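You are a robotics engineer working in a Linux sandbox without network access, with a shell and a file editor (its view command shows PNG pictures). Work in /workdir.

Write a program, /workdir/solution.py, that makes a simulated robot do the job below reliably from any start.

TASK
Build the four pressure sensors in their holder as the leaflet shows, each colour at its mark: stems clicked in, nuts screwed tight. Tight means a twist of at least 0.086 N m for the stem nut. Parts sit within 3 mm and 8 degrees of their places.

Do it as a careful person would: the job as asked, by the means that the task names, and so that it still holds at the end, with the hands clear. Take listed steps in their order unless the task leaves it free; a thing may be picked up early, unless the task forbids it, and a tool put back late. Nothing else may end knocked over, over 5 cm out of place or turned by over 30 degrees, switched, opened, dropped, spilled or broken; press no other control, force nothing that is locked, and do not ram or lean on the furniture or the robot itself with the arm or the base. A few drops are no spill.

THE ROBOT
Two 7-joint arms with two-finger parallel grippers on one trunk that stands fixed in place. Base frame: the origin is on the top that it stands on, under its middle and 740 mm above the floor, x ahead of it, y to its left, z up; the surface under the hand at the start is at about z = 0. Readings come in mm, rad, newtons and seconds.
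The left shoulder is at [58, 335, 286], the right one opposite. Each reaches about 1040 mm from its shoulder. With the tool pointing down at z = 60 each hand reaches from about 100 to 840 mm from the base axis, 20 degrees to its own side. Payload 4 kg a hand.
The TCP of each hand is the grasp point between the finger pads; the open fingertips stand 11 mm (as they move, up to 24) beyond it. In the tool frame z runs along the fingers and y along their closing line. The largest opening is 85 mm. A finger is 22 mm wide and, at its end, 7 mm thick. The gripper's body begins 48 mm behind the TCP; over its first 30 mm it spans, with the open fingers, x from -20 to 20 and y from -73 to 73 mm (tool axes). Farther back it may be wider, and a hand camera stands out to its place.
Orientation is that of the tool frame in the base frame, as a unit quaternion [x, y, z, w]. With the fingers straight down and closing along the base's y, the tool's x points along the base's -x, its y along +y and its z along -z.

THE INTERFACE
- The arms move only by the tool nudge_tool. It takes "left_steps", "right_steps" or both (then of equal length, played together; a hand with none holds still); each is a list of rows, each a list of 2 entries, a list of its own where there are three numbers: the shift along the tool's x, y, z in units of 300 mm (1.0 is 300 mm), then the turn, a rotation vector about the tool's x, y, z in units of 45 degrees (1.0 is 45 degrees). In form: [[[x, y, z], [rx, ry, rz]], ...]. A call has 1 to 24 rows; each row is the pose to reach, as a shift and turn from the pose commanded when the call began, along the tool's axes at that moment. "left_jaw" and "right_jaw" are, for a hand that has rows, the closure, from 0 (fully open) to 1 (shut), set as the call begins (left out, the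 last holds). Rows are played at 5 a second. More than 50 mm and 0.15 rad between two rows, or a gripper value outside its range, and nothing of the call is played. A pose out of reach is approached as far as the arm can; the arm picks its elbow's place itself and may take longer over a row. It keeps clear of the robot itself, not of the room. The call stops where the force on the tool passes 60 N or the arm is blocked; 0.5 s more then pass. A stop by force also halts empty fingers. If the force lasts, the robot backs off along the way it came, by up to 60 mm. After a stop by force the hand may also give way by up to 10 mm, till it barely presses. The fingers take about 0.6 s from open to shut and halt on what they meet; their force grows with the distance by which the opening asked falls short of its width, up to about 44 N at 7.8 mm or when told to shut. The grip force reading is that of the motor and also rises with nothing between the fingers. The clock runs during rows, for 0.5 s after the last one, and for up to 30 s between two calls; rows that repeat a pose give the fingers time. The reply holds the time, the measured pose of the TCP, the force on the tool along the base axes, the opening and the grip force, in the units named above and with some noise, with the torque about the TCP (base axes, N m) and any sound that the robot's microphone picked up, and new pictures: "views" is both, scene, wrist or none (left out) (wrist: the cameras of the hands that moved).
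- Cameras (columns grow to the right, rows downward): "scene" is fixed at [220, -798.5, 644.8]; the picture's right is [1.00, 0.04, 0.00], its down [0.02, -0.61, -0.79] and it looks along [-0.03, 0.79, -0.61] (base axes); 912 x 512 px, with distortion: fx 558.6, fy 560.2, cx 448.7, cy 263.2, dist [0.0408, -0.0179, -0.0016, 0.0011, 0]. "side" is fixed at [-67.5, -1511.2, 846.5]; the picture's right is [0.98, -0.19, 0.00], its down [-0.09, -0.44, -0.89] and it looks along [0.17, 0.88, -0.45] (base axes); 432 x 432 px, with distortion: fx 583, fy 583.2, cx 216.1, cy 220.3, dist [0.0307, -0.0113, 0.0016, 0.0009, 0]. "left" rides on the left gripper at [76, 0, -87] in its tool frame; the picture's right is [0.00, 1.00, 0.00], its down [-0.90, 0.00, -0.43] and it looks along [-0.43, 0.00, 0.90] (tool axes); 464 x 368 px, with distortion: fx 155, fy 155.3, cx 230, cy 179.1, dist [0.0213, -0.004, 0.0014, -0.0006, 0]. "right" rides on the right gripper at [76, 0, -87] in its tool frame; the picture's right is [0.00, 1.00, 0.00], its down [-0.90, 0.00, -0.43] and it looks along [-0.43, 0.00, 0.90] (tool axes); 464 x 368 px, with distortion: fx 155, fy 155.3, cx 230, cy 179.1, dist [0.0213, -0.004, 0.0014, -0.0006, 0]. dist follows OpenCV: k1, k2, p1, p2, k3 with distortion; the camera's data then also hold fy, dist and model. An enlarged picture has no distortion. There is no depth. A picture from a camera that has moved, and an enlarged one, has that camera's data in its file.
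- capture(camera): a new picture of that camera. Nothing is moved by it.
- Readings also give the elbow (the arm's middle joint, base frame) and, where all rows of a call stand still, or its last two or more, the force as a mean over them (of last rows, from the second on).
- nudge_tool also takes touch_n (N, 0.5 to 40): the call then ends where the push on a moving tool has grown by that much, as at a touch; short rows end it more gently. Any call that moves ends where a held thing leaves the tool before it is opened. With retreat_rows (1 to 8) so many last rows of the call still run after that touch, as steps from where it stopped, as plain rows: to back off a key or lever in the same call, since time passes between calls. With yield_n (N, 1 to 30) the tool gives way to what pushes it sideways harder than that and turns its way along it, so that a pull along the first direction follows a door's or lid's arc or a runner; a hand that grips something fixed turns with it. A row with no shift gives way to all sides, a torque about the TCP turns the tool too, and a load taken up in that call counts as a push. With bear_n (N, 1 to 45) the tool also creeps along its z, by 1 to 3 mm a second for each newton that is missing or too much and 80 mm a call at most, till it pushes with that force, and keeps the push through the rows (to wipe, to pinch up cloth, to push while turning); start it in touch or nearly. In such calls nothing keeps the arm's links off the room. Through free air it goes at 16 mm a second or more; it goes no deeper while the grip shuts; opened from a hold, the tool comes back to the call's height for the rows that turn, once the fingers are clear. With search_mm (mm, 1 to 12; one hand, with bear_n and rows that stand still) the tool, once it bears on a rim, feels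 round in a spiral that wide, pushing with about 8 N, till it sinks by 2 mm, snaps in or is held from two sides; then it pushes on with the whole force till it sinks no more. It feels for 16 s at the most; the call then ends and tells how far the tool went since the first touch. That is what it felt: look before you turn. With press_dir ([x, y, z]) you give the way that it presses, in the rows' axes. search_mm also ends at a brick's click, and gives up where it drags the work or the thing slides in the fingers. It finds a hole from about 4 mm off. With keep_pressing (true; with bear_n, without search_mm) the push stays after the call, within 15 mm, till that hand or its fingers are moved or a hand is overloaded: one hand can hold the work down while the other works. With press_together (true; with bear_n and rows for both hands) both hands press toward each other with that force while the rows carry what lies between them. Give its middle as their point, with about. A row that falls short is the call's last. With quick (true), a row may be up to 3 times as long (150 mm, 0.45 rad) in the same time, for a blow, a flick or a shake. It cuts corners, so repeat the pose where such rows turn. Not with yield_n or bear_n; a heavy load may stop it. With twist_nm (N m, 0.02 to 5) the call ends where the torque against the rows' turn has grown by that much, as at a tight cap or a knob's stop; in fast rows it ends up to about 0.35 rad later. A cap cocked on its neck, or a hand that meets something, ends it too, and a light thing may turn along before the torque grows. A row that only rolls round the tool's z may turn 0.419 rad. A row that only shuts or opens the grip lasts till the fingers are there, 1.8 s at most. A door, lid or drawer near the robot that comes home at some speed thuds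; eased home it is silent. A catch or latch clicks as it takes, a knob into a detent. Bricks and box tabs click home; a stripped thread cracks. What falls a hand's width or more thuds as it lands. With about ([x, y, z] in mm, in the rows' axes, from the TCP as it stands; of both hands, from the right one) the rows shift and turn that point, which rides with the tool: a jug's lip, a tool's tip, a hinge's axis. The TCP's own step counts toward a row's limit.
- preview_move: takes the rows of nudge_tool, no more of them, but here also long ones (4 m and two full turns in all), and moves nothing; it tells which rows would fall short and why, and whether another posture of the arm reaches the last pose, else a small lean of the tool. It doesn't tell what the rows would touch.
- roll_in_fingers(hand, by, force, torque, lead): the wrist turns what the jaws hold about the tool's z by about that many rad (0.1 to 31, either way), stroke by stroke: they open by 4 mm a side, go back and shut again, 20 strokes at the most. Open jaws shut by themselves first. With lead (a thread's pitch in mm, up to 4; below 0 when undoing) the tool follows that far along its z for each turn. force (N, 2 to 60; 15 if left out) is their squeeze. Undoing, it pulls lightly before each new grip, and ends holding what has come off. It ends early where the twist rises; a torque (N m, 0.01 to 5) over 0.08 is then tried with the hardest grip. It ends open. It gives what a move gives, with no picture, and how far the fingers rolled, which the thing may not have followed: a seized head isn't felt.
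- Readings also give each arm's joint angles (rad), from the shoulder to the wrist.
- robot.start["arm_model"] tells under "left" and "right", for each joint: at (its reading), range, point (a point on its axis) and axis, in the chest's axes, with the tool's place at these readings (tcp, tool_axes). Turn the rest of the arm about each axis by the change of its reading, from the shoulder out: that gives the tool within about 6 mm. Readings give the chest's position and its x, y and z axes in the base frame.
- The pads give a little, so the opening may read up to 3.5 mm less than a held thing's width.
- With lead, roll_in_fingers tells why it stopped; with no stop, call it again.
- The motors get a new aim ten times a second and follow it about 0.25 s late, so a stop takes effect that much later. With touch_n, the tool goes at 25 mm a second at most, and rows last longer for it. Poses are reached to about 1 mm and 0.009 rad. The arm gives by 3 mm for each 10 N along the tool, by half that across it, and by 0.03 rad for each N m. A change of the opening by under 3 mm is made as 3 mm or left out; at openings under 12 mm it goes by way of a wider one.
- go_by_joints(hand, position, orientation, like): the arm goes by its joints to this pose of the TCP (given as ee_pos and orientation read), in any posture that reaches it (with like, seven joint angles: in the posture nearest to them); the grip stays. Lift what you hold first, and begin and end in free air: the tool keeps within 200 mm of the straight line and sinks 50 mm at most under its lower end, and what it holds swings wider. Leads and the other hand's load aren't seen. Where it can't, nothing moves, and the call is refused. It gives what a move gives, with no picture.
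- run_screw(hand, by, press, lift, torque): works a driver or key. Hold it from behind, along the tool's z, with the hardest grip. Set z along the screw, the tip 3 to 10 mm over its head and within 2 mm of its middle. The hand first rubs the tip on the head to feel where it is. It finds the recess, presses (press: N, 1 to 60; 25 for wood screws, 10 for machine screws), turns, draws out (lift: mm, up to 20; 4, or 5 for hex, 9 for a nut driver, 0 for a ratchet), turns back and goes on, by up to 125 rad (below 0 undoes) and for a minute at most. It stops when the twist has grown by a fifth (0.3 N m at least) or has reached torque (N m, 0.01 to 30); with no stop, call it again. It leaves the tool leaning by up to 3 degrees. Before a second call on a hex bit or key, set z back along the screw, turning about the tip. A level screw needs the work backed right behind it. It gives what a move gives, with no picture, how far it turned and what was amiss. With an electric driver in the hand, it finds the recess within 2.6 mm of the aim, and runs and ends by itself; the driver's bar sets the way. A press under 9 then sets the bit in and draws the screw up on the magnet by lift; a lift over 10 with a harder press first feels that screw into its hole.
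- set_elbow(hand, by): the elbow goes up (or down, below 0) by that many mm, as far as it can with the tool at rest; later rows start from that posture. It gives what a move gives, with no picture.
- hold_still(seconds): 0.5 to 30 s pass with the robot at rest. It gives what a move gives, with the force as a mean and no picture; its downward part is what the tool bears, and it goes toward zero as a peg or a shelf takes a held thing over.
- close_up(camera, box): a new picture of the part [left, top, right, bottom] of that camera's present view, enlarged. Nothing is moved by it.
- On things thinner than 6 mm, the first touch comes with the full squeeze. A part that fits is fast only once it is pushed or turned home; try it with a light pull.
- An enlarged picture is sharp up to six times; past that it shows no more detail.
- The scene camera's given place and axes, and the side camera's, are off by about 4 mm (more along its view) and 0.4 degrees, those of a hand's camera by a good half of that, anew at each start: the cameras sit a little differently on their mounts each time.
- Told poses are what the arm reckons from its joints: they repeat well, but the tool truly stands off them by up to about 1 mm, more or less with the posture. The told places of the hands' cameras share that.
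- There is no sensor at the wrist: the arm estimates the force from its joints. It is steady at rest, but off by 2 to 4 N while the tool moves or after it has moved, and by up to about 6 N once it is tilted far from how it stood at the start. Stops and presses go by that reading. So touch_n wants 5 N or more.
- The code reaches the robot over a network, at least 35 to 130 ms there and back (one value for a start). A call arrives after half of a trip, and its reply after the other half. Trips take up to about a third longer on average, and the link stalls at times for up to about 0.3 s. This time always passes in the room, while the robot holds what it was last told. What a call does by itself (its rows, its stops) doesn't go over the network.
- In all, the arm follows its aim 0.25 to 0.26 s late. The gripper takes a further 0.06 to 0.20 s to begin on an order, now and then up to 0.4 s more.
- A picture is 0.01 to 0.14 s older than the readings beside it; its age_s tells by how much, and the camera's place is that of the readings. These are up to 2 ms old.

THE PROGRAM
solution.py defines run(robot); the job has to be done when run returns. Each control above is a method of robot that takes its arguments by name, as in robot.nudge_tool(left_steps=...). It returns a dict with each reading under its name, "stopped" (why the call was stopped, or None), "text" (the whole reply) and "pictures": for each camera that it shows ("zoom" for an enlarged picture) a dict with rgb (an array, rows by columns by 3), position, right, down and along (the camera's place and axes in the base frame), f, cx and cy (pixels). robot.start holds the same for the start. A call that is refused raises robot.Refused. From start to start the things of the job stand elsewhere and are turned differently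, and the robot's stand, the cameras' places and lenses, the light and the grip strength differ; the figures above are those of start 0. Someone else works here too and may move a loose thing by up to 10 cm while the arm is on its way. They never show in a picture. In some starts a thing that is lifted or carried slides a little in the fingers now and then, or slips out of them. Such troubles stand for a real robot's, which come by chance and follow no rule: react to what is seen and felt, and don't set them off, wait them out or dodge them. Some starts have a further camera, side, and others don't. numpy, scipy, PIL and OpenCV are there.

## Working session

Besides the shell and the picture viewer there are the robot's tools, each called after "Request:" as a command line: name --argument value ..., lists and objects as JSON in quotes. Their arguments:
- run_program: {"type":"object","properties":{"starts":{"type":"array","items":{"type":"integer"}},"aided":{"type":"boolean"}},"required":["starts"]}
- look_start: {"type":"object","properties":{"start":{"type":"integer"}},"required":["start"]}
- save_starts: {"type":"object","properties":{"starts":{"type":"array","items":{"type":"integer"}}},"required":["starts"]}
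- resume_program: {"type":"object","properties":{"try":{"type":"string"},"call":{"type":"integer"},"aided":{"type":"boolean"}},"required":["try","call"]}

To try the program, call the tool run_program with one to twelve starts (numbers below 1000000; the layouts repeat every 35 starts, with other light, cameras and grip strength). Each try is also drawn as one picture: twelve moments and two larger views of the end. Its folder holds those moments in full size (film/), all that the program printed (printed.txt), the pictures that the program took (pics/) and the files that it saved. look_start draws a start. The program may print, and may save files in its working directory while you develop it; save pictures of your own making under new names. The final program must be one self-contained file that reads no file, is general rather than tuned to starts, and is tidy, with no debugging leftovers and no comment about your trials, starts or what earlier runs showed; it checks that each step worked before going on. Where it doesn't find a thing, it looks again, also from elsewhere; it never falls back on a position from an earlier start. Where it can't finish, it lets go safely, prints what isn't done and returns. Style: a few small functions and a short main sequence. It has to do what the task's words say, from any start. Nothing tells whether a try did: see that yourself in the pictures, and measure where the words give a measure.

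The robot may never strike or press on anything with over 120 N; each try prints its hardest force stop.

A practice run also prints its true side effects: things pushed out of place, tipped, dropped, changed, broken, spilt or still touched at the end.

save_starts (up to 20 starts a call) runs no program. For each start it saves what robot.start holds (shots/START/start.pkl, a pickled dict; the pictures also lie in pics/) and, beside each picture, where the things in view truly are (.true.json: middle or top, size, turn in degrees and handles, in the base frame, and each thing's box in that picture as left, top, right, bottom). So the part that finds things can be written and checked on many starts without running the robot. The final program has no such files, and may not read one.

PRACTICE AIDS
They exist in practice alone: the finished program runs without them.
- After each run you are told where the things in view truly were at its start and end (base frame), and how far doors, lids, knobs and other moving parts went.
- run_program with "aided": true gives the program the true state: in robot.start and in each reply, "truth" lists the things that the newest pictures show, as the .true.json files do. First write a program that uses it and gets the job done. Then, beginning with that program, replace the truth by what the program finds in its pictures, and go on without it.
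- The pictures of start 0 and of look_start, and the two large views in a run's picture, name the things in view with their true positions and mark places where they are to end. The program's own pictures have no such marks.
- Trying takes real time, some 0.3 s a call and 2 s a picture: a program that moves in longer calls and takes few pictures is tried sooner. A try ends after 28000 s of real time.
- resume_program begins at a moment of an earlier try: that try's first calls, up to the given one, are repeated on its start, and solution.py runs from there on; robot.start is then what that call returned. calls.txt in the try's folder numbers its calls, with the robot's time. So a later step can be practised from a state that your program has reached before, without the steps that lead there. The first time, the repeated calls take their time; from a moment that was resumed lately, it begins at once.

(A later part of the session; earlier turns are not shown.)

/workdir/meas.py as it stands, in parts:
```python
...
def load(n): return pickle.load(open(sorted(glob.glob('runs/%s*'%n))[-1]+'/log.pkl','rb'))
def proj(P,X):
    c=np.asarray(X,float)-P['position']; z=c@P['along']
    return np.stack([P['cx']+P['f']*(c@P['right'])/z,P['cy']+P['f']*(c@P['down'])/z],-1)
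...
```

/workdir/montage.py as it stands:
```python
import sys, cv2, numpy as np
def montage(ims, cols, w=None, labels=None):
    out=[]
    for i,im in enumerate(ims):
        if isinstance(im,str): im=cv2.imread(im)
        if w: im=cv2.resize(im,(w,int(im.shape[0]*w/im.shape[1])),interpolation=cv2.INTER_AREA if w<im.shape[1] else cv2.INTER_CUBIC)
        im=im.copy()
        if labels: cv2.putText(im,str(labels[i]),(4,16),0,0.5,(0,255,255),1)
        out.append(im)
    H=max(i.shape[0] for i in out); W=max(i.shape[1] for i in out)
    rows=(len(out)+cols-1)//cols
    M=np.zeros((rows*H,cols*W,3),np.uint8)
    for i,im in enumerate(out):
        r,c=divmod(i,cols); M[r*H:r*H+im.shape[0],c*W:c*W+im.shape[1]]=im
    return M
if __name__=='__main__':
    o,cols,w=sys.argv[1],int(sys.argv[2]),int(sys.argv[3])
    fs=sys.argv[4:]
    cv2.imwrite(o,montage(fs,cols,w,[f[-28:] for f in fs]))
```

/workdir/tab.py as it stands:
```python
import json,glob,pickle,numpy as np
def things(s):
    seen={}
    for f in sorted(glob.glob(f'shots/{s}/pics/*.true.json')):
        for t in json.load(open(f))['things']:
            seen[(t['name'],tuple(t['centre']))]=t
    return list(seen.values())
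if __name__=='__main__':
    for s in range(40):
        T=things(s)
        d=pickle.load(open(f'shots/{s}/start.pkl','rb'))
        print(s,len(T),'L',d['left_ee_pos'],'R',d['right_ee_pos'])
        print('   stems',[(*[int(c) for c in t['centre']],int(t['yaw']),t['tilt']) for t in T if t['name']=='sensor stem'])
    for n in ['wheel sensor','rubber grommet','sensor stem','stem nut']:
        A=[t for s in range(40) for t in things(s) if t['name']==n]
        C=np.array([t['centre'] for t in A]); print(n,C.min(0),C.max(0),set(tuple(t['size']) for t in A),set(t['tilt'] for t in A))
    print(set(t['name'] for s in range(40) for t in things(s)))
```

Request:
run_program --starts '[24,25,26,27,28,29,30,31,32,33,34]' --aided true

```text
start 24: the program ran to its end; ended at 27 s after 34 calls; force stops 0; side effects: none; picture: runs/015_start24/film.png
truly, at the start (base frame, mm): wheel sensor middle [132.0, 104.0, 9.0], turned -47.0 degrees; rubber grommet middle [171.0, -5.0, 5.0], turned -4.0 degrees; wheel sensor middle [269.0, 262.0, 9.0], turned 178.0 degrees; rubber grommet middle [309.0, 3.0, 5.0], turned -149.0 degrees; wheel sensor middle [351.0, 72.0, 9.0], turned 31.0 degrees; rubber grommet middle [172.0, -388.0, 5.0], turned -142.0 degrees; wheel sensor middle [347.0, 235.0, 9.0], turned -25.0 degrees; rubber grommet middle [166.0, -245.0, 5.0], turned -105.0 degrees; sensor stem middle [362.0, -458.0, 6.0], turned -158.0 degrees; stem nut middle [305.0, -227.0, 11.0], turned -56.0 degrees; sensor stem middle [357.0, -517.0, 6.0], turned -54.0 degrees; stem nut middle [258.0, -380.0, 11.0], turned 11.0 degrees; sensor stem middle [371.0, -305.0, 11.0], turned -105.0 degrees; stem nut middle [345.0, -581.0, 11.0], turned 35.0 degrees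; sensor stem middle [396.0, -344.0, 6.0], turned -52.0 degrees; stem nut middle [252.0, -239.0, 11.0], turned 67.0 degrees
truly, at the end (base frame, mm): wheel sensor middle [132.0, 104.0, 9.0], turned -47.0 degrees; rubber grommet middle [171.0, -5.0, 5.0], turned -4.0 degrees; wheel sensor middle [269.0, 262.0, 9.0], turned 178.0 degrees; rubber grommet middle [309.0, 3.0, 5.0], turned -149.0 degrees; wheel sensor middle [351.0, 72.0, 9.0], turned 31.0 degrees; rubber grommet middle [172.0, -388.0, 5.0], turned -142.0 degrees; wheel sensor middle [347.0, 235.0, 9.0], turned -25.0 degrees; rubber grommet middle [166.0, -245.0, 5.0], turned -105.0 degrees; sensor stem middle [362.0, -458.0, 6.0], turned -158.0 degrees; stem nut middle [305.0, -227.0, 11.0], turned -56.0 degrees; sensor stem middle [357.0, -517.0, 6.0], turned -54.0 degrees; stem nut middle [258.0, -380.0, 11.0], turned 11.0 degrees; sensor stem middle [371.0, -305.0, 11.0], turned -105.0 degrees; stem nut middle [345.0, -581.0, 11.0], turned 35.0 degrees; sensor stem middle [396.0, -344.0, 6.0], turned -52.0 degrees; stem nut middle [252.0, -239.0, 11.0], turned 67.0 degrees

start 25: the program ran to its end; ended at 26 s after 34 calls; force stops 0; side effects: none; picture: runs/015_start25/film.png
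truly, at the start (base frame, mm): wheel sensor middle [193.0, -39.0, 9.0], turned 28.0 degrees; rubber grommet middle [345.0, 145.0, 5.0], turned -136.0 degrees; wheel sensor middle [168.0, 120.0, 9.0], turned -178.0 degrees; rubber grommet middle [311.0, 75.0, 5.0], turned 78.0 degrees; wheel sensor middle [419.0, 157.0, 9.0], turned 90.0 degrees; rubber grommet middle [70.0, -29.0, 5.0], turned -90.0 degrees; wheel sensor middle [183.0, 198.0, 9.0], turned -98.0 degrees; rubber grommet middle [91.0, -222.0, 5.0], turned 147.0 degrees; sensor stem middle [342.0, -491.0, 6.0], turned -48.0 degrees; stem nut middle [201.0, -337.0, 11.0], turned -12.0 degrees; sensor stem middle [262.0, -565.0, 6.0], turned -52.0 degrees; stem nut middle [162.0, -419.0, 11.0], turned -103.0 degrees; sensor stem middle [242.0, -282.0, 14.0], turned -175.0 degrees; stem nut middle [194.0, -486.0, 11.0], turned 1.0 degrees; sensor stem middle [290.0, -438.0, 34.0], turned -81.0 degrees; stem nut middle [142.0, -293.0, 11.0], turned 137.0 degrees
truly, at the end (base frame, mm): wheel sensor middle [193.0, -39.0, 9.0], turned 28.0 degrees; rubber grommet middle [345.0, 145.0, 5.0], turned -136.0 degrees; wheel sensor middle [168.0, 120.0, 9.0], turned -178.0 degrees; rubber grommet middle [311.0, 75.0, 5.0], turned 78.0 degrees; wheel sensor middle [419.0, 157.0, 9.0], turned 90.0 degrees; rubber grommet middle [70.0, -29.0, 5.0], turned -90.0 degrees; wheel sensor middle [183.0, 198.0, 9.0], turned -98.0 degrees; rubber grommet middle [91.0, -222.0, 5.0], turned 147.0 degrees; sensor stem middle [342.0, -491.0, 6.0], turned -48.0 degrees; stem nut middle [201.0, -337.0, 11.0], turned -12.0 degrees; sensor stem middle [262.0, -565.0, 6.0], turned -52.0 degrees; stem nut middle [162.0, -419.0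, 11.0], turned -103.0 degrees; sensor stem middle [242.0, -282.0, 14.0], turned -175.0 degrees; stem nut middle [194.0, -486.0, 11.0], turned 1.0 degrees; sensor stem middle [290.0, -438.0, 34.0], turned -81.0 degrees; stem nut middle [142.0, -293.0, 11.0], turned 137.0 degrees

start 26: the program ran to its end; ended at 25 s after 34 calls; force stops 0; side effects: none; picture: runs/015_start26/film.png
truly, at the start (base frame, mm): wheel sensor middle [284.0, 89.0, 9.0], turned -89.0 degrees; rubber grommet middle [299.0, 322.0, 5.0], turned 91.0 degrees; wheel sensor middle [253.0, 163.0, 9.0], turned -87.0 degrees; rubber grommet middle [284.0, -44.0, 5.0], turned 95.0 degrees; wheel sensor middle [396.0, 172.0, 9.0], turned 157.0 degrees; rubber grommet middle [224.0, -70.0, 5.0], turned 91.0 degrees; wheel sensor middle [380.0, 314.0, 9.0], turned -42.0 degrees; rubber grommet middle [465.0, -360.0, 5.0], turned -49.0 degrees; sensor stem middle [370.0, -395.0, 34.0], turned -90.0 degrees; stem nut middle [92.0, -248.0, 11.0], turned -145.0 degrees; sensor stem middle [334.0, -525.0, 6.0], turned -42.0 degrees; stem nut middle [176.0, -357.0, 11.0], turned -133.0 degrees; sensor stem middle [334.0, -296.0, 6.0], turned -28.0 degrees; stem nut middle [264.0, -449.0, 11.0], turned 96.0 degrees; sensor stem middle [370.0, -345.0, 34.0], turned -90.0 degrees; stem nut middle [155.0, -155.0, 11.0], turned -59.0 degrees
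truly, at the end (base frame, mm): wheel sensor middle [284.0, 89.0, 9.0], turned -89.0 degrees; rubber grommet middle [299.0, 322.0, 5.0], turned 91.0 degrees; wheel sensor middle [253.0, 163.0, 9.0], turned -87.0 degrees; rubber grommet middle [284.0, -44.0, 5.0], turned 95.0 degrees; wheel sensor middle [396.0, 172.0, 9.0], turned 157.0 degrees; rubber grommet middle [224.0, -70.0, 5.0], turned 91.0 degrees; wheel sensor middle [380.0, 314.0, 9.0], turned -42.0 degrees; rubber grommet middle [465.0, -360.0, 5.0], turned -49.0 degrees; sensor stem middle [370.0, -395.0, 34.0], turned -90.0 degrees; stem nut middle [92.0, -248.0, 11.0], turned -145.0 degrees; sensor stem middle [334.0, -525.0, 6.0], turned -42.0 degrees; stem nut middle [176.0, -357.0, 11.0], turned -133.0 degrees; sensor stem middle [334.0, -296.0, 6.0], turned -28.0 degrees; stem nut middle [264.0, -449.0, 11.0], turned 96.0 degrees; sensor stem middle [370.0, -345.0, 34.0], turned -90.0 degrees; stem nut middle [155.0, -155.0, 11.0], turned -59.0 degrees

start 27: the program ran to its end; ended at 26 s after 34 calls; force stops 0; side effects: none; picture: runs/015_start27/film.png
truly, at the start (base frame, mm): wheel sensor middle [161.0, 142.0, 9.0], turned -101.0 degrees; rubber grommet middle [208.0, -130.0, 5.0], turned 154.0 degrees; wheel sensor middle [243.0, 216.0, 9.0], turned -94.0 degrees; rubber grommet middle [271.0, -273.0, 5.0], turned -102.0 degrees; wheel sensor middle [312.0, 125.0, 9.0], turned -65.0 degrees; rubber grommet middle [273.0, 19.0, 5.0], turned 26.0 degrees; wheel sensor middle [414.0, 256.0, 9.0], turned 52.0 degrees; rubber grommet middle [506.0, 40.0, 5.0], turned -132.0 degrees; sensor stem middle [428.0, -425.0, 6.0], turned -108.0 degrees; stem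 nut middle [169.0, -204.0, 11.0], turned -148.0 degrees; sensor stem middle [437.0, -513.0, 6.0], turned -99.0 degrees; stem nut middle [310.0, -304.0, 11.0], turned -103.0 degrees; sensor stem middle [410.0, -263.0, 10.0], turned -138.0 degrees; stem nut middle [296.0, -351.0, 11.0], turned -148.0 degrees; sensor stem middle [455.0, -342.0, 6.0], turned -108.0 degrees; stem nut middle [277.0, -188.0, 11.0], turned 43.0 degrees
truly, at the end (base frame, mm): wheel sensor middle [161.0, 142.0, 9.0], turned -101.0 degrees; rubber grommet middle [208.0, -130.0, 5.0], turned 154.0 degrees; wheel sensor middle [243.0, 216.0, 9.0], turned -94.0 degrees; rubber grommet middle [271.0, -273.0, 5.0], turned -102.0 degrees; wheel sensor middle [312.0, 125.0, 9.0], turned -65.0 degrees; rubber grommet middle [273.0, 19.0, 5.0], turned 26.0 degrees; wheel sensor middle [414.0, 256.0, 9.0], turned 52.0 degrees; rubber grommet middle [506.0, 40.0, 5.0], turned -132.0 degrees; sensor stem middle [428.0, -425.0, 6.0], turned -108.0 degrees; stem nut middle [169.0, -204.0, 11.0], turned -148.0 degrees; sensor stem middle [437.0, -513.0, 6.0], turned -99.0 degrees; stem nut middle [310.0, -304.0, 11.0], turned -103.0 degrees; sensor stem middle [410.0, -263.0, 10.0], turned -138.0 degrees; stem nut middle [296.0, -351.0, 11.0], turned -148.0 degrees; sensor stem middle [455.0, -342.0, 6.0], turned -108.0 degrees; stem nut middle [277.0, -188.0, 11.0], turned 43.0 degrees

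start 28: the program ran to its end; ended at 32 s after 46 calls; force stops 0; side effects: none; picture: runs/015_start28/film.png
truly, at the start (base frame, mm): wheel sensor middle [308.0, -180.0, 9.0], turned -16.0 degrees; rubber grommet middle [235.0, 166.0, 5.0], turned -115.0 degrees; wheel sensor middle [219.0, -73.0, 9.0], turned -163.0 degrees; rubber grommet middle [547.0, 135.0, 5.0], turned 16.0 degrees; wheel sensor middle [256.0, 48.0, 9.0], turned -106.0 degrees; rubber grommet middle [511.0, -132.0, 5.0], turned 89.0 degrees; wheel sensor middle [184.0, 19.0, 9.0], turned 25.0 degrees; rubber grommet middle [388.0, -200.0, 5.0], turned 135.0 degrees; sensor stem middle [835.0, 79.0, 6.0], turned -27.0 degrees; stem nut middle [703.0, -170.0, 11.0], turned 20.0 degrees; sensor stem middle [946.0, -31.0, 6.0], turned -14.0 degrees; stem nut middle [861.0, -120.0, 11.0], turned 87.0 degrees; sensor stem middle [690.0, 21.0, 14.0], turned -11.0 degrees; stem nut middle [941.0, -91.0, 11.0], turned -176.0 degrees; sensor stem middle [795.0, 20.0, 34.0], turned 0.0 degrees; stem nut middle [573.0, -233.0, 11.0], turned -24.0 degrees
truly, at the end (base frame, mm): wheel sensor middle [308.0, -180.0, 9.0], turned -16.0 degrees; rubber grommet middle [235.0, 166.0, 5.0], turned -115.0 degrees; wheel sensor middle [219.0, -73.0, 9.0], turned -163.0 degrees; rubber grommet middle [547.0, 135.0, 5.0], turned 16.0 degrees; wheel sensor middle [256.0, 48.0, 9.0], turned -106.0 degrees; rubber grommet middle [511.0, -132.0, 5.0], turned 89.0 degrees; wheel sensor middle [184.0, 19.0, 9.0], turned 25.0 degrees; rubber grommet middle [388.0, -200.0, 5.0], turned 135.0 degrees; sensor stem middle [835.0, 79.0, 6.0], turned -27.0 degrees; stem nut middle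 [703.0, -170.0, 11.0], turned 20.0 degrees; sensor stem middle [946.0, -31.0, 6.0], turned -14.0 degrees; stem nut middle [861.0, -120.0, 11.0], turned 87.0 degrees; sensor stem middle [690.0, 21.0, 14.0], turned -11.0 degrees; stem nut middle [941.0, -91.0, 11.0], turned -176.0 degrees; sensor stem middle [795.0, 20.0, 34.0], turned 0.0 degrees; stem nut middle [573.0, -233.0, 11.0], turned -24.0 degrees

start 29: the program ran to its end; ended at 27 s after 34 calls; force stops 0; side effects: none; picture: runs/015_start29/film.png
truly, at the start (base frame, mm): wheel sensor middle [276.0, -41.0, 9.0], turned 145.0 degrees; rubber grommet middle [303.0, 196.0, 5.0], turned 37.0 degrees; wheel sensor middle [124.0, 15.0, 9.0], turned -132.0 degrees; rubber grommet middle [191.0, -269.0, 5.0], turned -90.0 degrees; wheel sensor middle [333.0, 114.0, 9.0], turned 139.0 degrees; rubber grommet middle [165.0, -231.0, 5.0], turned -84.0 degrees; wheel sensor middle [222.0, 79.0, 9.0], turned -4.0 degrees; rubber grommet middle [146.0, -78.0, 5.0], turned -68.0 degrees; sensor stem middle [456.0, -425.0, 6.0], turned -32.0 degrees; stem nut middle [273.0, -383.0, 11.0], turned 116.0 degrees; sensor stem middle [405.0, -494.0, 6.0], turned -39.0 degrees; stem nut middle [303.0, -318.0, 11.0], turned -96.0 degrees; sensor stem middle [434.0, -354.0, 6.0], turned 92.0 degrees; stem nut middle [286.0, -422.0, 11.0], turned 179.0 degrees; sensor stem middle [340.0, -393.0, 6.0], turned -16.0 degrees; stem nut middle [280.0, -185.0, 11.0], turned 99.0 degrees
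truly, at the end (base frame, mm): wheel sensor middle [276.0, -41.0, 9.0], turned 145.0 degrees; rubber grommet middle [303.0, 196.0, 5.0], turned 37.0 degrees; wheel sensor middle [124.0, 15.0, 9.0], turned -132.0 degrees; rubber grommet middle [191.0, -269.0, 5.0], turned -90.0 degrees; wheel sensor middle [333.0, 114.0, 9.0], turned 139.0 degrees; rubber grommet middle [165.0, -231.0, 5.0], turned -84.0 degrees; wheel sensor middle [222.0, 79.0, 9.0], turned -4.0 degrees; rubber grommet middle [146.0, -78.0, 5.0], turned -68.0 degrees; sensor stem middle [456.0, -425.0, 6.0], turned -32.0 degrees; stem nut middle [273.0, -383.0, 11.0], turned 116.0 degrees; sensor stem middle [405.0, -494.0, 6.0], turned -39.0 degrees; stem nut middle [303.0, -318.0, 11.0], turned -96.0 degrees; sensor stem middle [434.0, -354.0, 6.0], turned 92.0 degrees; stem nut middle [286.0, -422.0, 11.0], turned 179.0 degrees; sensor stem middle [340.0, -393.0, 6.0], turned -16.0 degrees; stem nut middle [280.0, -185.0, 11.0], turned 99.0 degrees

start 30: the program ran to its end; ended at 28 s after 34 calls; force stops 0; side effects: none; picture: runs/015_start30/film.png
truly, at the start (base frame, mm): wheel sensor middle [217.0, 8.0, 9.0], turned 105.0 degrees; rubber grommet middle [223.0, -115.0, 5.0], turned 82.0 degrees; wheel sensor middle [151.0, 250.0, 9.0], turned -119.0 degrees; rubber grommet middle [180.0, -219.0, 5.0], turned 165.0 degrees; wheel sensor middle [361.0, 229.0, 9.0], turned 144.0 degrees; rubber grommet middle [237.0, -377.0, 5.0], turned -142.0 degrees; wheel sensor middle [152.0, 314.0, 9.0], turned -83.0 degrees; rubber grommet middle [170.0, -364.0, 5.0], turned -61.0 degrees; sensor stem middle [374.0, -365.0, 6.0], turned 13.0 degrees; stem nut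 middle [162.0, -278.0, 11.0], turned -98.0 degrees; sensor stem middle [286.0, -472.0, 6.0], turned -13.0 degrees; stem nut middle [108.0, -260.0, 11.0], turned 93.0 degrees; sensor stem middle [292.0, -217.0, 10.0], turned -123.0 degrees; stem nut middle [231.0, -459.0, 11.0], turned 104.0 degrees; sensor stem middle [290.0, -295.0, 6.0], turned -11.0 degrees; stem nut middle [167.0, -179.0, 11.0], turned -124.0 degrees
truly, at the end (base frame, mm): wheel sensor middle [217.0, 8.0, 9.0], turned 105.0 degrees; rubber grommet middle [223.0, -115.0, 5.0], turned 82.0 degrees; wheel sensor middle [151.0, 250.0, 9.0], turned -119.0 degrees; rubber grommet middle [180.0, -219.0, 5.0], turned 165.0 degrees; wheel sensor middle [361.0, 229.0, 9.0], turned 144.0 degrees; rubber grommet middle [237.0, -377.0, 5.0], turned -142.0 degrees; wheel sensor middle [152.0, 314.0, 9.0], turned -83.0 degrees; rubber grommet middle [170.0, -364.0, 5.0], turned -61.0 degrees; sensor stem middle [374.0, -365.0, 6.0], turned 13.0 degrees; stem nut middle [162.0, -278.0, 11.0], turned -98.0 degrees; sensor stem middle [286.0, -472.0, 6.0], turned -13.0 degrees; stem nut middle [108.0, -260.0, 11.0], turned 93.0 degrees; sensor stem middle [292.0, -217.0, 10.0], turned -123.0 degrees; stem nut middle [231.0, -459.0, 11.0], turned 104.0 degrees; sensor stem middle [290.0, -295.0, 6.0], turned -11.0 degrees; stem nut middle [167.0, -179.0, 11.0], turned -124.0 degrees

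start 31: the program ran to its end; ended at 27 s after 34 calls; force stops 0; side effects: none; picture: runs/015_start31/film.png
truly, at the start (base frame, mm): wheel sensor middle [152.0, -2.0, 9.0], turned 145.0 degrees; rubber grommet middle [126.0, -147.0, 5.0], turned -124.0 degrees; wheel sensor middle [225.0, 223.0, 9.0], turned 160.0 degrees; rubber grommet middle [120.0, -282.0, 5.0], turned 28.0 degrees; wheel sensor middle [374.0, 65.0, 9.0], turned 112.0 degrees; rubber grommet middle [379.0, 128.0, 5.0], turned 14.0 degrees; wheel sensor middle [197.0, 76.0, 9.0], turned 135.0 degrees; rubber grommet middle [87.0, 54.0, 5.0], turned 87.0 degrees; sensor stem middle [367.0, -438.0, 6.0], turned -31.0 degrees; stem nut middle [163.0, -290.0, 11.0], turned -63.0 degrees; sensor stem middle [352.0, -576.0, 6.0], turned -97.0 degrees; stem nut middle [175.0, -415.0, 11.0], turned -116.0 degrees; sensor stem middle [228.0, -382.0, 6.0], turned -30.0 degrees; stem nut middle [158.0, -484.0, 11.0], turned -146.0 degrees; sensor stem middle [390.0, -393.0, 6.0], turned 22.0 degrees; stem nut middle [87.0, -204.0, 11.0], turned -76.0 degrees
truly, at the end (base frame, mm): wheel sensor middle [152.0, -2.0, 9.0], turned 145.0 degrees; rubber grommet middle [126.0, -147.0, 5.0], turned -124.0 degrees; wheel sensor middle [225.0, 223.0, 9.0], turned 160.0 degrees; rubber grommet middle [120.0, -282.0, 5.0], turned 28.0 degrees; wheel sensor middle [374.0, 65.0, 9.0], turned 112.0 degrees; rubber grommet middle [379.0, 128.0, 5.0], turned 14.0 degrees; wheel sensor middle [197.0, 76.0, 9.0], turned 135.0 degrees; rubber grommet middle [87.0, 54.0, 5.0], turned 87.0 degrees; sensor stem middle [367.0, -438.0, 6.0], turned -31.0 degrees; stem nut middle [163.0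, -290.0, 11.0], turned -63.0 degrees; sensor stem middle [352.0, -576.0, 6.0], turned -97.0 degrees; stem nut middle [175.0, -415.0, 11.0], turned -116.0 degrees; sensor stem middle [228.0, -382.0, 6.0], turned -30.0 degrees; stem nut middle [158.0, -484.0, 11.0], turned -146.0 degrees; sensor stem middle [390.0, -393.0, 6.0], turned 22.0 degrees; stem nut middle [87.0, -204.0, 11.0], turned -76.0 degrees

start 32: the program ran to its end; ended at 27 s after 34 calls; force stops 0; side effects: none; picture: runs/015_start32/film.png
truly, at the start (base frame, mm): wheel sensor middle [141.0, -47.0, 9.0], turned 175.0 degrees; rubber grommet middle [287.0, -238.0, 5.0], turned -155.0 degrees; wheel sensor middle [292.0, 61.0, 9.0], turned 113.0 degrees; rubber grommet middle [447.0, -233.0, 5.0], turned -29.0 degrees; wheel sensor middle [459.0, 22.0, 9.0], turned 31.0 degrees; rubber grommet middle [216.0, -265.0, 5.0], turned 25.0 degrees; wheel sensor middle [404.0, 130.0, 9.0], turned 163.0 degrees; rubber grommet middle [434.0, -89.0, 5.0], turned 62.0 degrees; sensor stem middle [403.0, -442.0, 6.0], turned 174.0 degrees; stem nut middle [233.0, -336.0, 11.0], turned 53.0 degrees; sensor stem middle [427.0, -524.0, 6.0], turned 49.0 degrees; stem nut middle [212.0, -390.0, 11.0], turned -90.0 degrees; sensor stem middle [442.0, -363.0, 6.0], turned -9.0 degrees; stem nut middle [292.0, -348.0, 11.0], turned -133.0 degrees; sensor stem middle [428.0, -423.0, 34.0], turned -71.0 degrees; stem nut middle [237.0, -220.0, 11.0], turned -24.0 degrees
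truly, at the end (base frame, mm): wheel sensor middle [141.0, -47.0, 9.0], turned 175.0 degrees; rubber grommet middle [287.0, -238.0, 5.0], turned -155.0 degrees; wheel sensor middle [292.0, 61.0, 9.0], turned 113.0 degrees; rubber grommet middle [447.0, -233.0, 5.0], turned -29.0 degrees; wheel sensor middle [459.0, 22.0, 9.0], turned 31.0 degrees; rubber grommet middle [216.0, -265.0, 5.0], turned 25.0 degrees; wheel sensor middle [404.0, 130.0, 9.0], turned 163.0 degrees; rubber grommet middle [434.0, -89.0, 5.0], turned 62.0 degrees; sensor stem middle [403.0, -442.0, 6.0], turned 174.0 degrees; stem nut middle [233.0, -336.0, 11.0], turned 53.0 degrees; sensor stem middle [427.0, -524.0, 6.0], turned 49.0 degrees; stem nut middle [212.0, -390.0, 11.0], turned -90.0 degrees; sensor stem middle [442.0, -363.0, 6.0], turned -9.0 degrees; stem nut middle [292.0, -348.0, 11.0], turned -133.0 degrees; sensor stem middle [428.0, -423.0, 34.0], turned -71.0 degrees; stem nut middle [237.0, -220.0, 11.0], turned -24.0 degrees

start 33: the program ran to its end; ended at 31 s after 46 calls; force stops 0; side effects: none; picture: runs/015_start33/film.png
truly, at the start (base frame, mm): wheel sensor middle [426.0, -72.0, 9.0], turned 23.0 degrees; rubber grommet middle [533.0, -96.0, 5.0], turned -77.0 degrees; wheel sensor middle [302.0, -208.0, 9.0], turned 29.0 degrees; rubber grommet middle [411.0, 95.0, 5.0], turned 110.0 degrees; wheel sensor middle [310.0, -2.0, 9.0], turned -89.0 degrees; rubber grommet middle [485.0, -46.0, 5.0], turned 92.0 degrees; wheel sensor middle [265.0, -60.0, 9.0], turned -92.0 degrees; rubber grommet middle [559.0, 137.0, 5.0], turned -159.0 degrees; sensor stem middle [845.0, 20.0, 34.0], turned 0.0 degrees; stem nut middle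 [636.0, -126.0, 11.0], turned -86.0 degrees; sensor stem middle [929.0, 63.0, 6.0], turned 86.0 degrees; stem nut middle [825.0, -182.0, 11.0], turned -117.0 degrees; sensor stem middle [732.0, 66.0, 6.0], turned 94.0 degrees; stem nut middle [870.0, -91.0, 11.0], turned -16.0 degrees; sensor stem middle [796.0, 74.0, 6.0], turned 74.0 degrees; stem nut middle [685.0, -91.0, 11.0], turned 52.0 degrees
truly, at the end (base frame, mm): wheel sensor middle [426.0, -72.0, 9.0], turned 23.0 degrees; rubber grommet middle [533.0, -96.0, 5.0], turned -77.0 degrees; wheel sensor middle [302.0, -208.0, 9.0], turned 29.0 degrees; rubber grommet middle [411.0, 95.0, 5.0], turned 110.0 degrees; wheel sensor middle [310.0, -2.0, 9.0], turned -89.0 degrees; rubber grommet middle [485.0, -46.0, 5.0], turned 92.0 degrees; wheel sensor middle [265.0, -60.0, 9.0], turned -92.0 degrees; rubber grommet middle [559.0, 137.0, 5.0], turned -159.0 degrees; sensor stem middle [845.0, 20.0, 34.0], turned 0.0 degrees; stem nut middle [636.0, -126.0, 11.0], turned -86.0 degrees; sensor stem middle [929.0, 63.0, 6.0], turned 86.0 degrees; stem nut middle [825.0, -182.0, 11.0], turned -117.0 degrees; sensor stem middle [732.0, 66.0, 6.0], turned 94.0 degrees; stem nut middle [870.0, -91.0, 11.0], turned -16.0 degrees; sensor stem middle [796.0, 74.0, 6.0], turned 74.0 degrees; stem nut middle [685.0, -91.0, 11.0], turned 52.0 degrees

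start 34: the program ran to its end; ended at 25 s after 34 calls; force stops 0; side effects: none; picture: runs/015_start34/film.png
truly, at the start (base frame, mm): wheel sensor middle [111.0, 58.0, 9.0], turned 111.0 degrees; rubber grommet middle [186.0, 55.0, 5.0], turned 93.0 degrees; wheel sensor middle [176.0, 215.0, 9.0], turned -147.0 degrees; rubber grommet middle [454.0, 22.0, 5.0], turned -151.0 degrees; wheel sensor middle [273.0, 34.0, 9.0], turned -136.0 degrees; rubber grommet middle [394.0, 198.0, 5.0], turned 148.0 degrees; wheel sensor middle [259.0, 305.0, 9.0], turned 120.0 degrees; rubber grommet middle [148.0, -59.0, 5.0], turned -115.0 degrees; sensor stem middle [370.0, -395.0, 34.0], turned -90.0 degrees; stem nut middle [442.0, -384.0, 11.0], turned -178.0 degrees; sensor stem middle [434.0, -499.0, 6.0], turned -8.0 degrees; stem nut middle [182.0, -277.0, 11.0], turned -2.0 degrees; sensor stem middle [468.0, -270.0, 6.0], turned -64.0 degrees; stem nut middle [309.0, -354.0, 11.0], turned 150.0 degrees; sensor stem middle [408.0, -322.0, 6.0], turned 49.0 degrees; stem nut middle [266.0, -304.0, 11.0], turned -25.0 degrees
truly, at the end (base frame, mm): wheel sensor middle [111.0, 58.0, 9.0], turned 111.0 degrees; rubber grommet middle [186.0, 55.0, 5.0], turned 93.0 degrees; wheel sensor middle [176.0, 215.0, 9.0], turned -147.0 degrees; rubber grommet middle [454.0, 22.0, 5.0], turned -151.0 degrees; wheel sensor middle [273.0, 34.0, 9.0], turned -136.0 degrees; rubber grommet middle [394.0, 198.0, 5.0], turned 148.0 degrees; wheel sensor middle [259.0, 305.0, 9.0], turned 120.0 degrees; rubber grommet middle [148.0, -59.0, 5.0], turned -115.0 degrees; sensor stem middle [370.0, -395.0, 34.0], turned -90.0 degrees; stem nut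 middle [442.0, -384.0, 11.0], turned -178.0 degrees; sensor stem middle [434.0, -499.0, 6.0], turned -8.0 degrees; stem nut middle [182.0, -277.0, 11.0], turned -2.0 degrees; sensor stem middle [468.0, -270.0, 6.0], turned -64.0 degrees; stem nut middle [309.0, -354.0, 11.0], turned 150.0 degrees; sensor stem middle [408.0, -322.0, 6.0], turned 49.0 degrees; stem nut middle [266.0, -304.0, 11.0], turned -25.0 degrees
```

```bash
cd /workdir && cat > data.py <<'EOF'
import pickle,glob,numpy as np,cv2,sys
from tab import things
def survey(s):
    d=glob.glob('runs/01[345]_start%d'%s)[0]
    return pickle.load(open(d+'/log.pkl','rb'))
def truth(s):
    seen={}
    for t in things(s): seen[(t['name'],tuple(np.round(t['centre'])))]=t
    for P in survey(s):
        for t in P['truth'] or []:
            k=(t['name'],tuple(np.round(t['centre'])))
            if not any(k[0]==o[0] and np.linalg.norm(np.subtract(k[1],o[1]))<4 for o in seen): seen[k]=t
    return list(seen.values())
EOF
cat > mos.py <<'EOF'
from data import *
from meas import *
def mosaic(s,sc=0.8,X=(0,720),Y=(-680,600)):
    L=[P for P in survey(s) if P['tag']=='tile']
    xs=np.arange(X[1]*sc,X[0]*sc,-1)/sc; ys=np.arange(Y[1]*sc,Y[0]*sc,-1)/sc
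    G=np.stack([*np.meshgrid(xs,ys,indexing='ij'),np.zeros((len(xs),len(ys)))],-1)
    out=np.zeros(G.shape,np.uint8); best=np.full(G.shape[:2],1e9)
    for P in L:
        uv=proj(P,G).astype(np.float32); H,W=P['rgb'].shape[:2]
        ok=(uv[...,0]>=0)&(uv[...,0]<W-1)&(uv[...,1]>=0)&(uv[...,1]<H-1)&((G-P['position'])@P['along']>0)
        d=np.linalg.norm(G-P['position'],axis=-1); ok&=d<best
        im=cv2.remap(np.ascontiguousarray(P['rgb'][...,::-1]),uv[...,0],uv[...,1],cv2.INTER_LINEAR)
        out[ok]=im[ok]; best[ok]=d[ok]
    return out
if __name__=='__main__':
    S=eval(sys.argv[1]); cv2.imwrite('tmp/m1.png',montage([mosaic(s,0.75) for s in S],2,None,list(S)))
EOF
python3 mos.py "range(0,6)"; python3 - <<'EOF'
import sys; sys.path.insert(0,'/workdir')
from data import *
for s in range(35):
    print(s,[(t['name'],[int(c) for c in t['centre']],int(t['yaw']),[int(c) for c in t['size']]) for t in truth(s) if t['name'] not in('wheel sensor','rubber grommet','sensor stem','stem nut')])
EOF
```

```text
0 []
1 []
2 []
3 []
4 []
5 []
6 []
7 []
8 []
9 []
10 []
11 []
12 []
13 []
14 []
15 []
16 []
17 []
18 []
19 []
20 []
21 []
22 []
23 []
24 []
25 []
26 []
27 []
28 []
29 []
30 []
31 []
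32 []
33 []
34 []
```

View /workdir/tmp/m1.png

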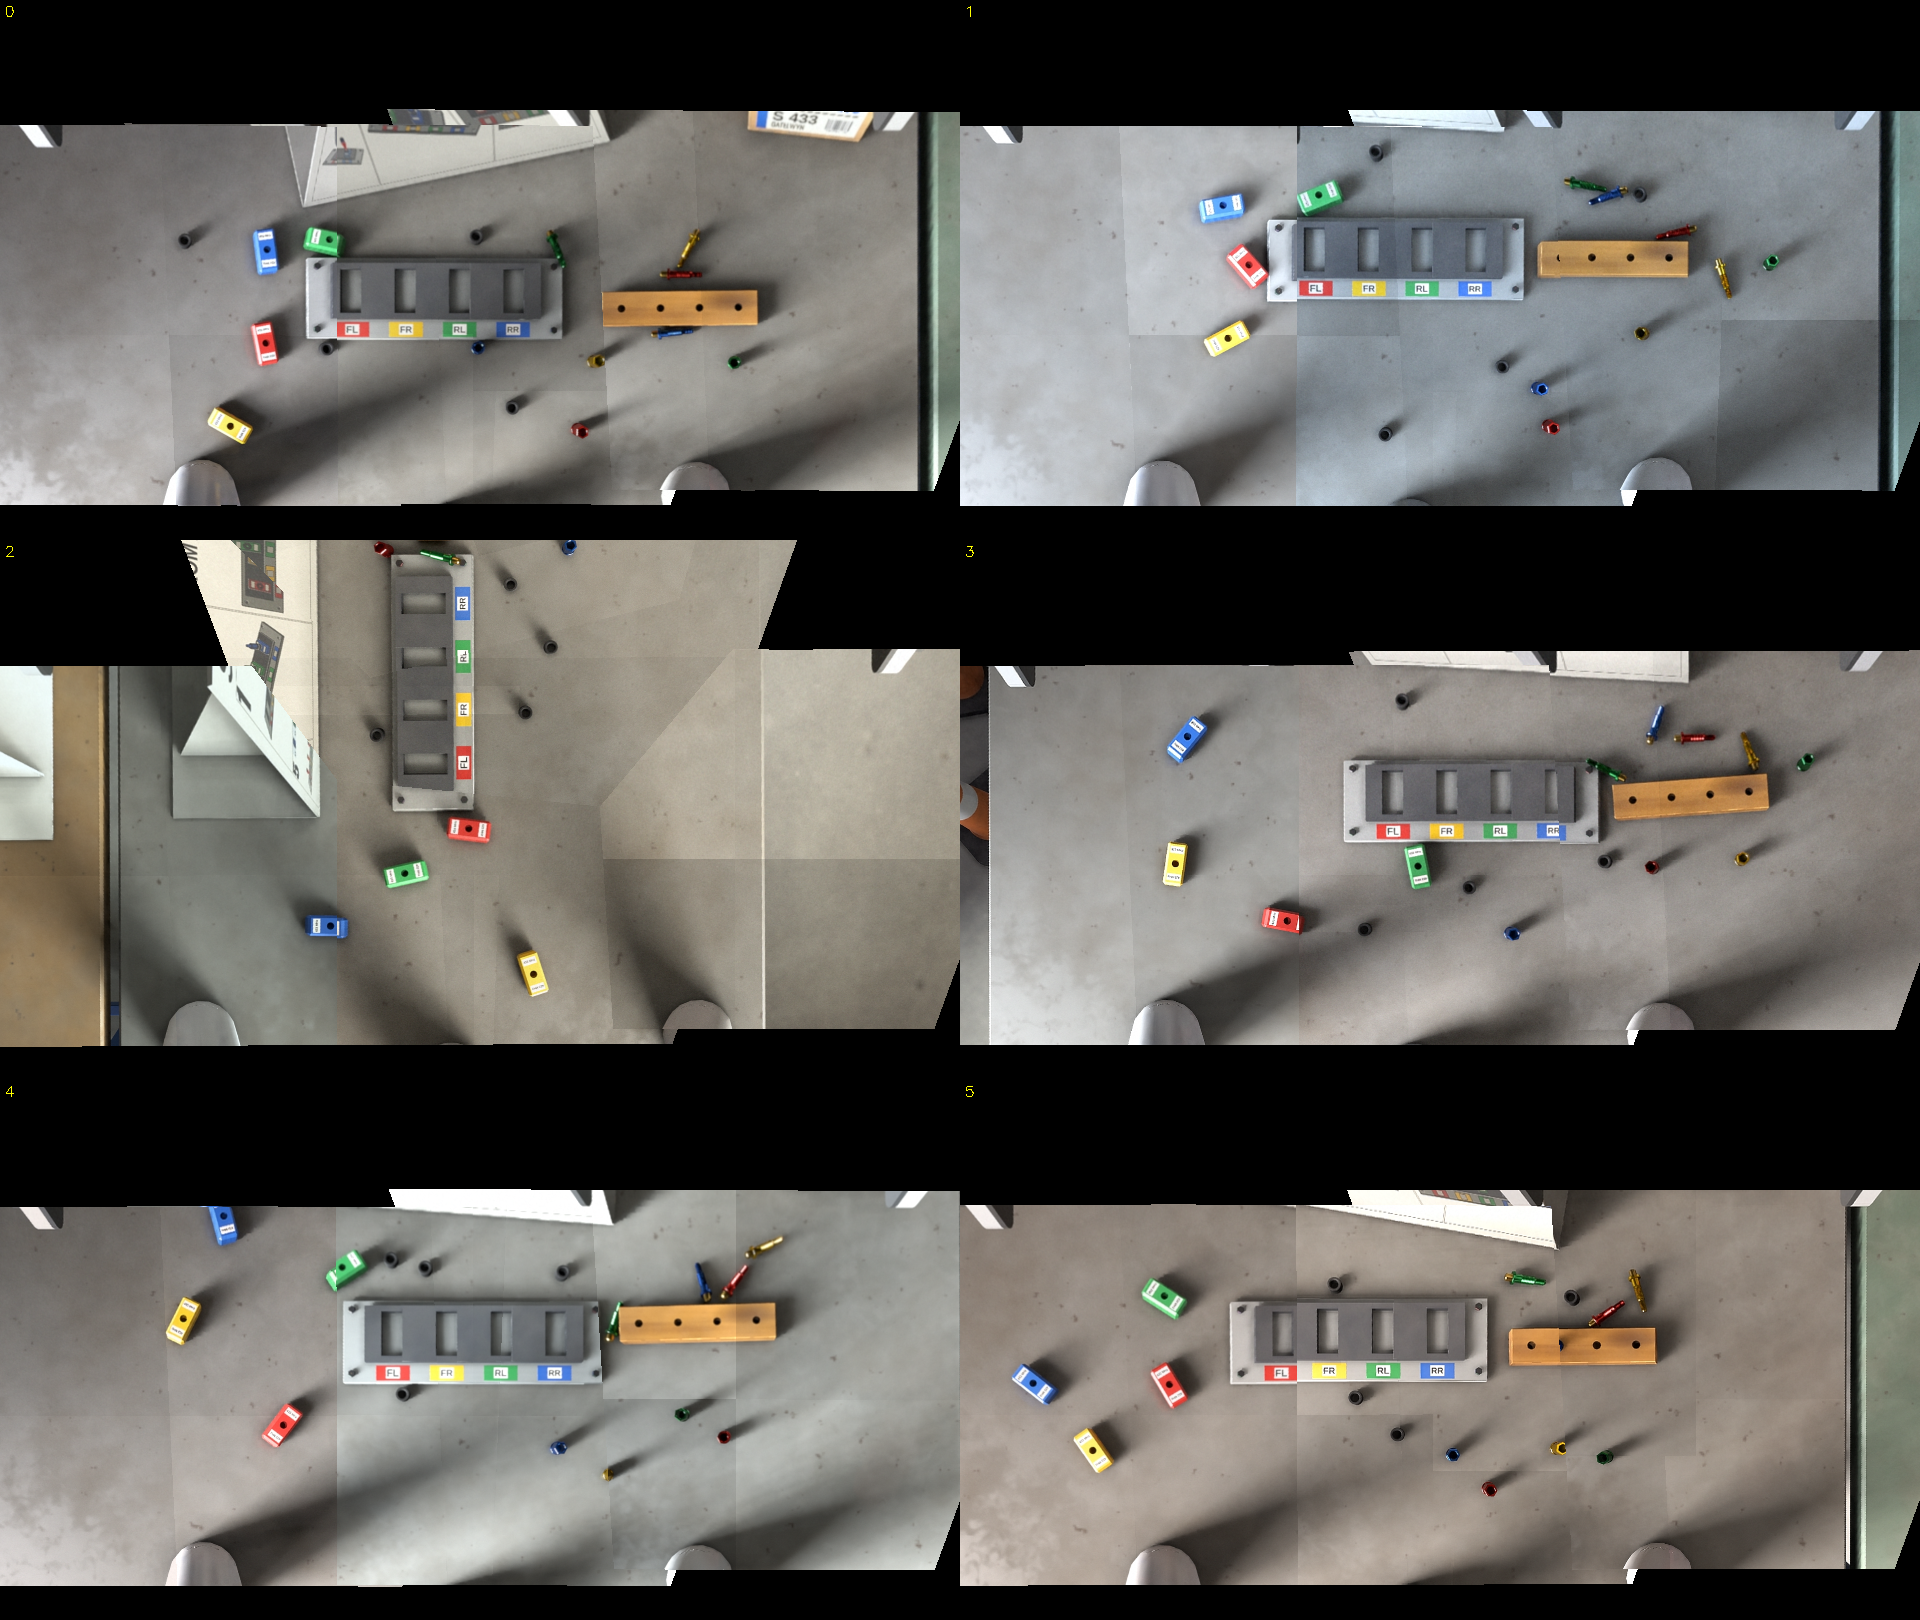

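```bash
cd /workdir && python3 - <<'EOF'
from mos import *
S=[s for s in range(6,35) if s not in (28,33)]
cv2.imwrite('tmp/m1.png',montage([mosaic(s,0.55,(60,570),(-640,520)) for s in S[:15]],3,None,S[:15]))
cv2.imwrite('tmp/m2.png',montage([mosaic(s,0.55,(60,570),(-640,520)) for s in S[15:]],3,None,S[15:]))
EOF
```

```text
(no output)
```

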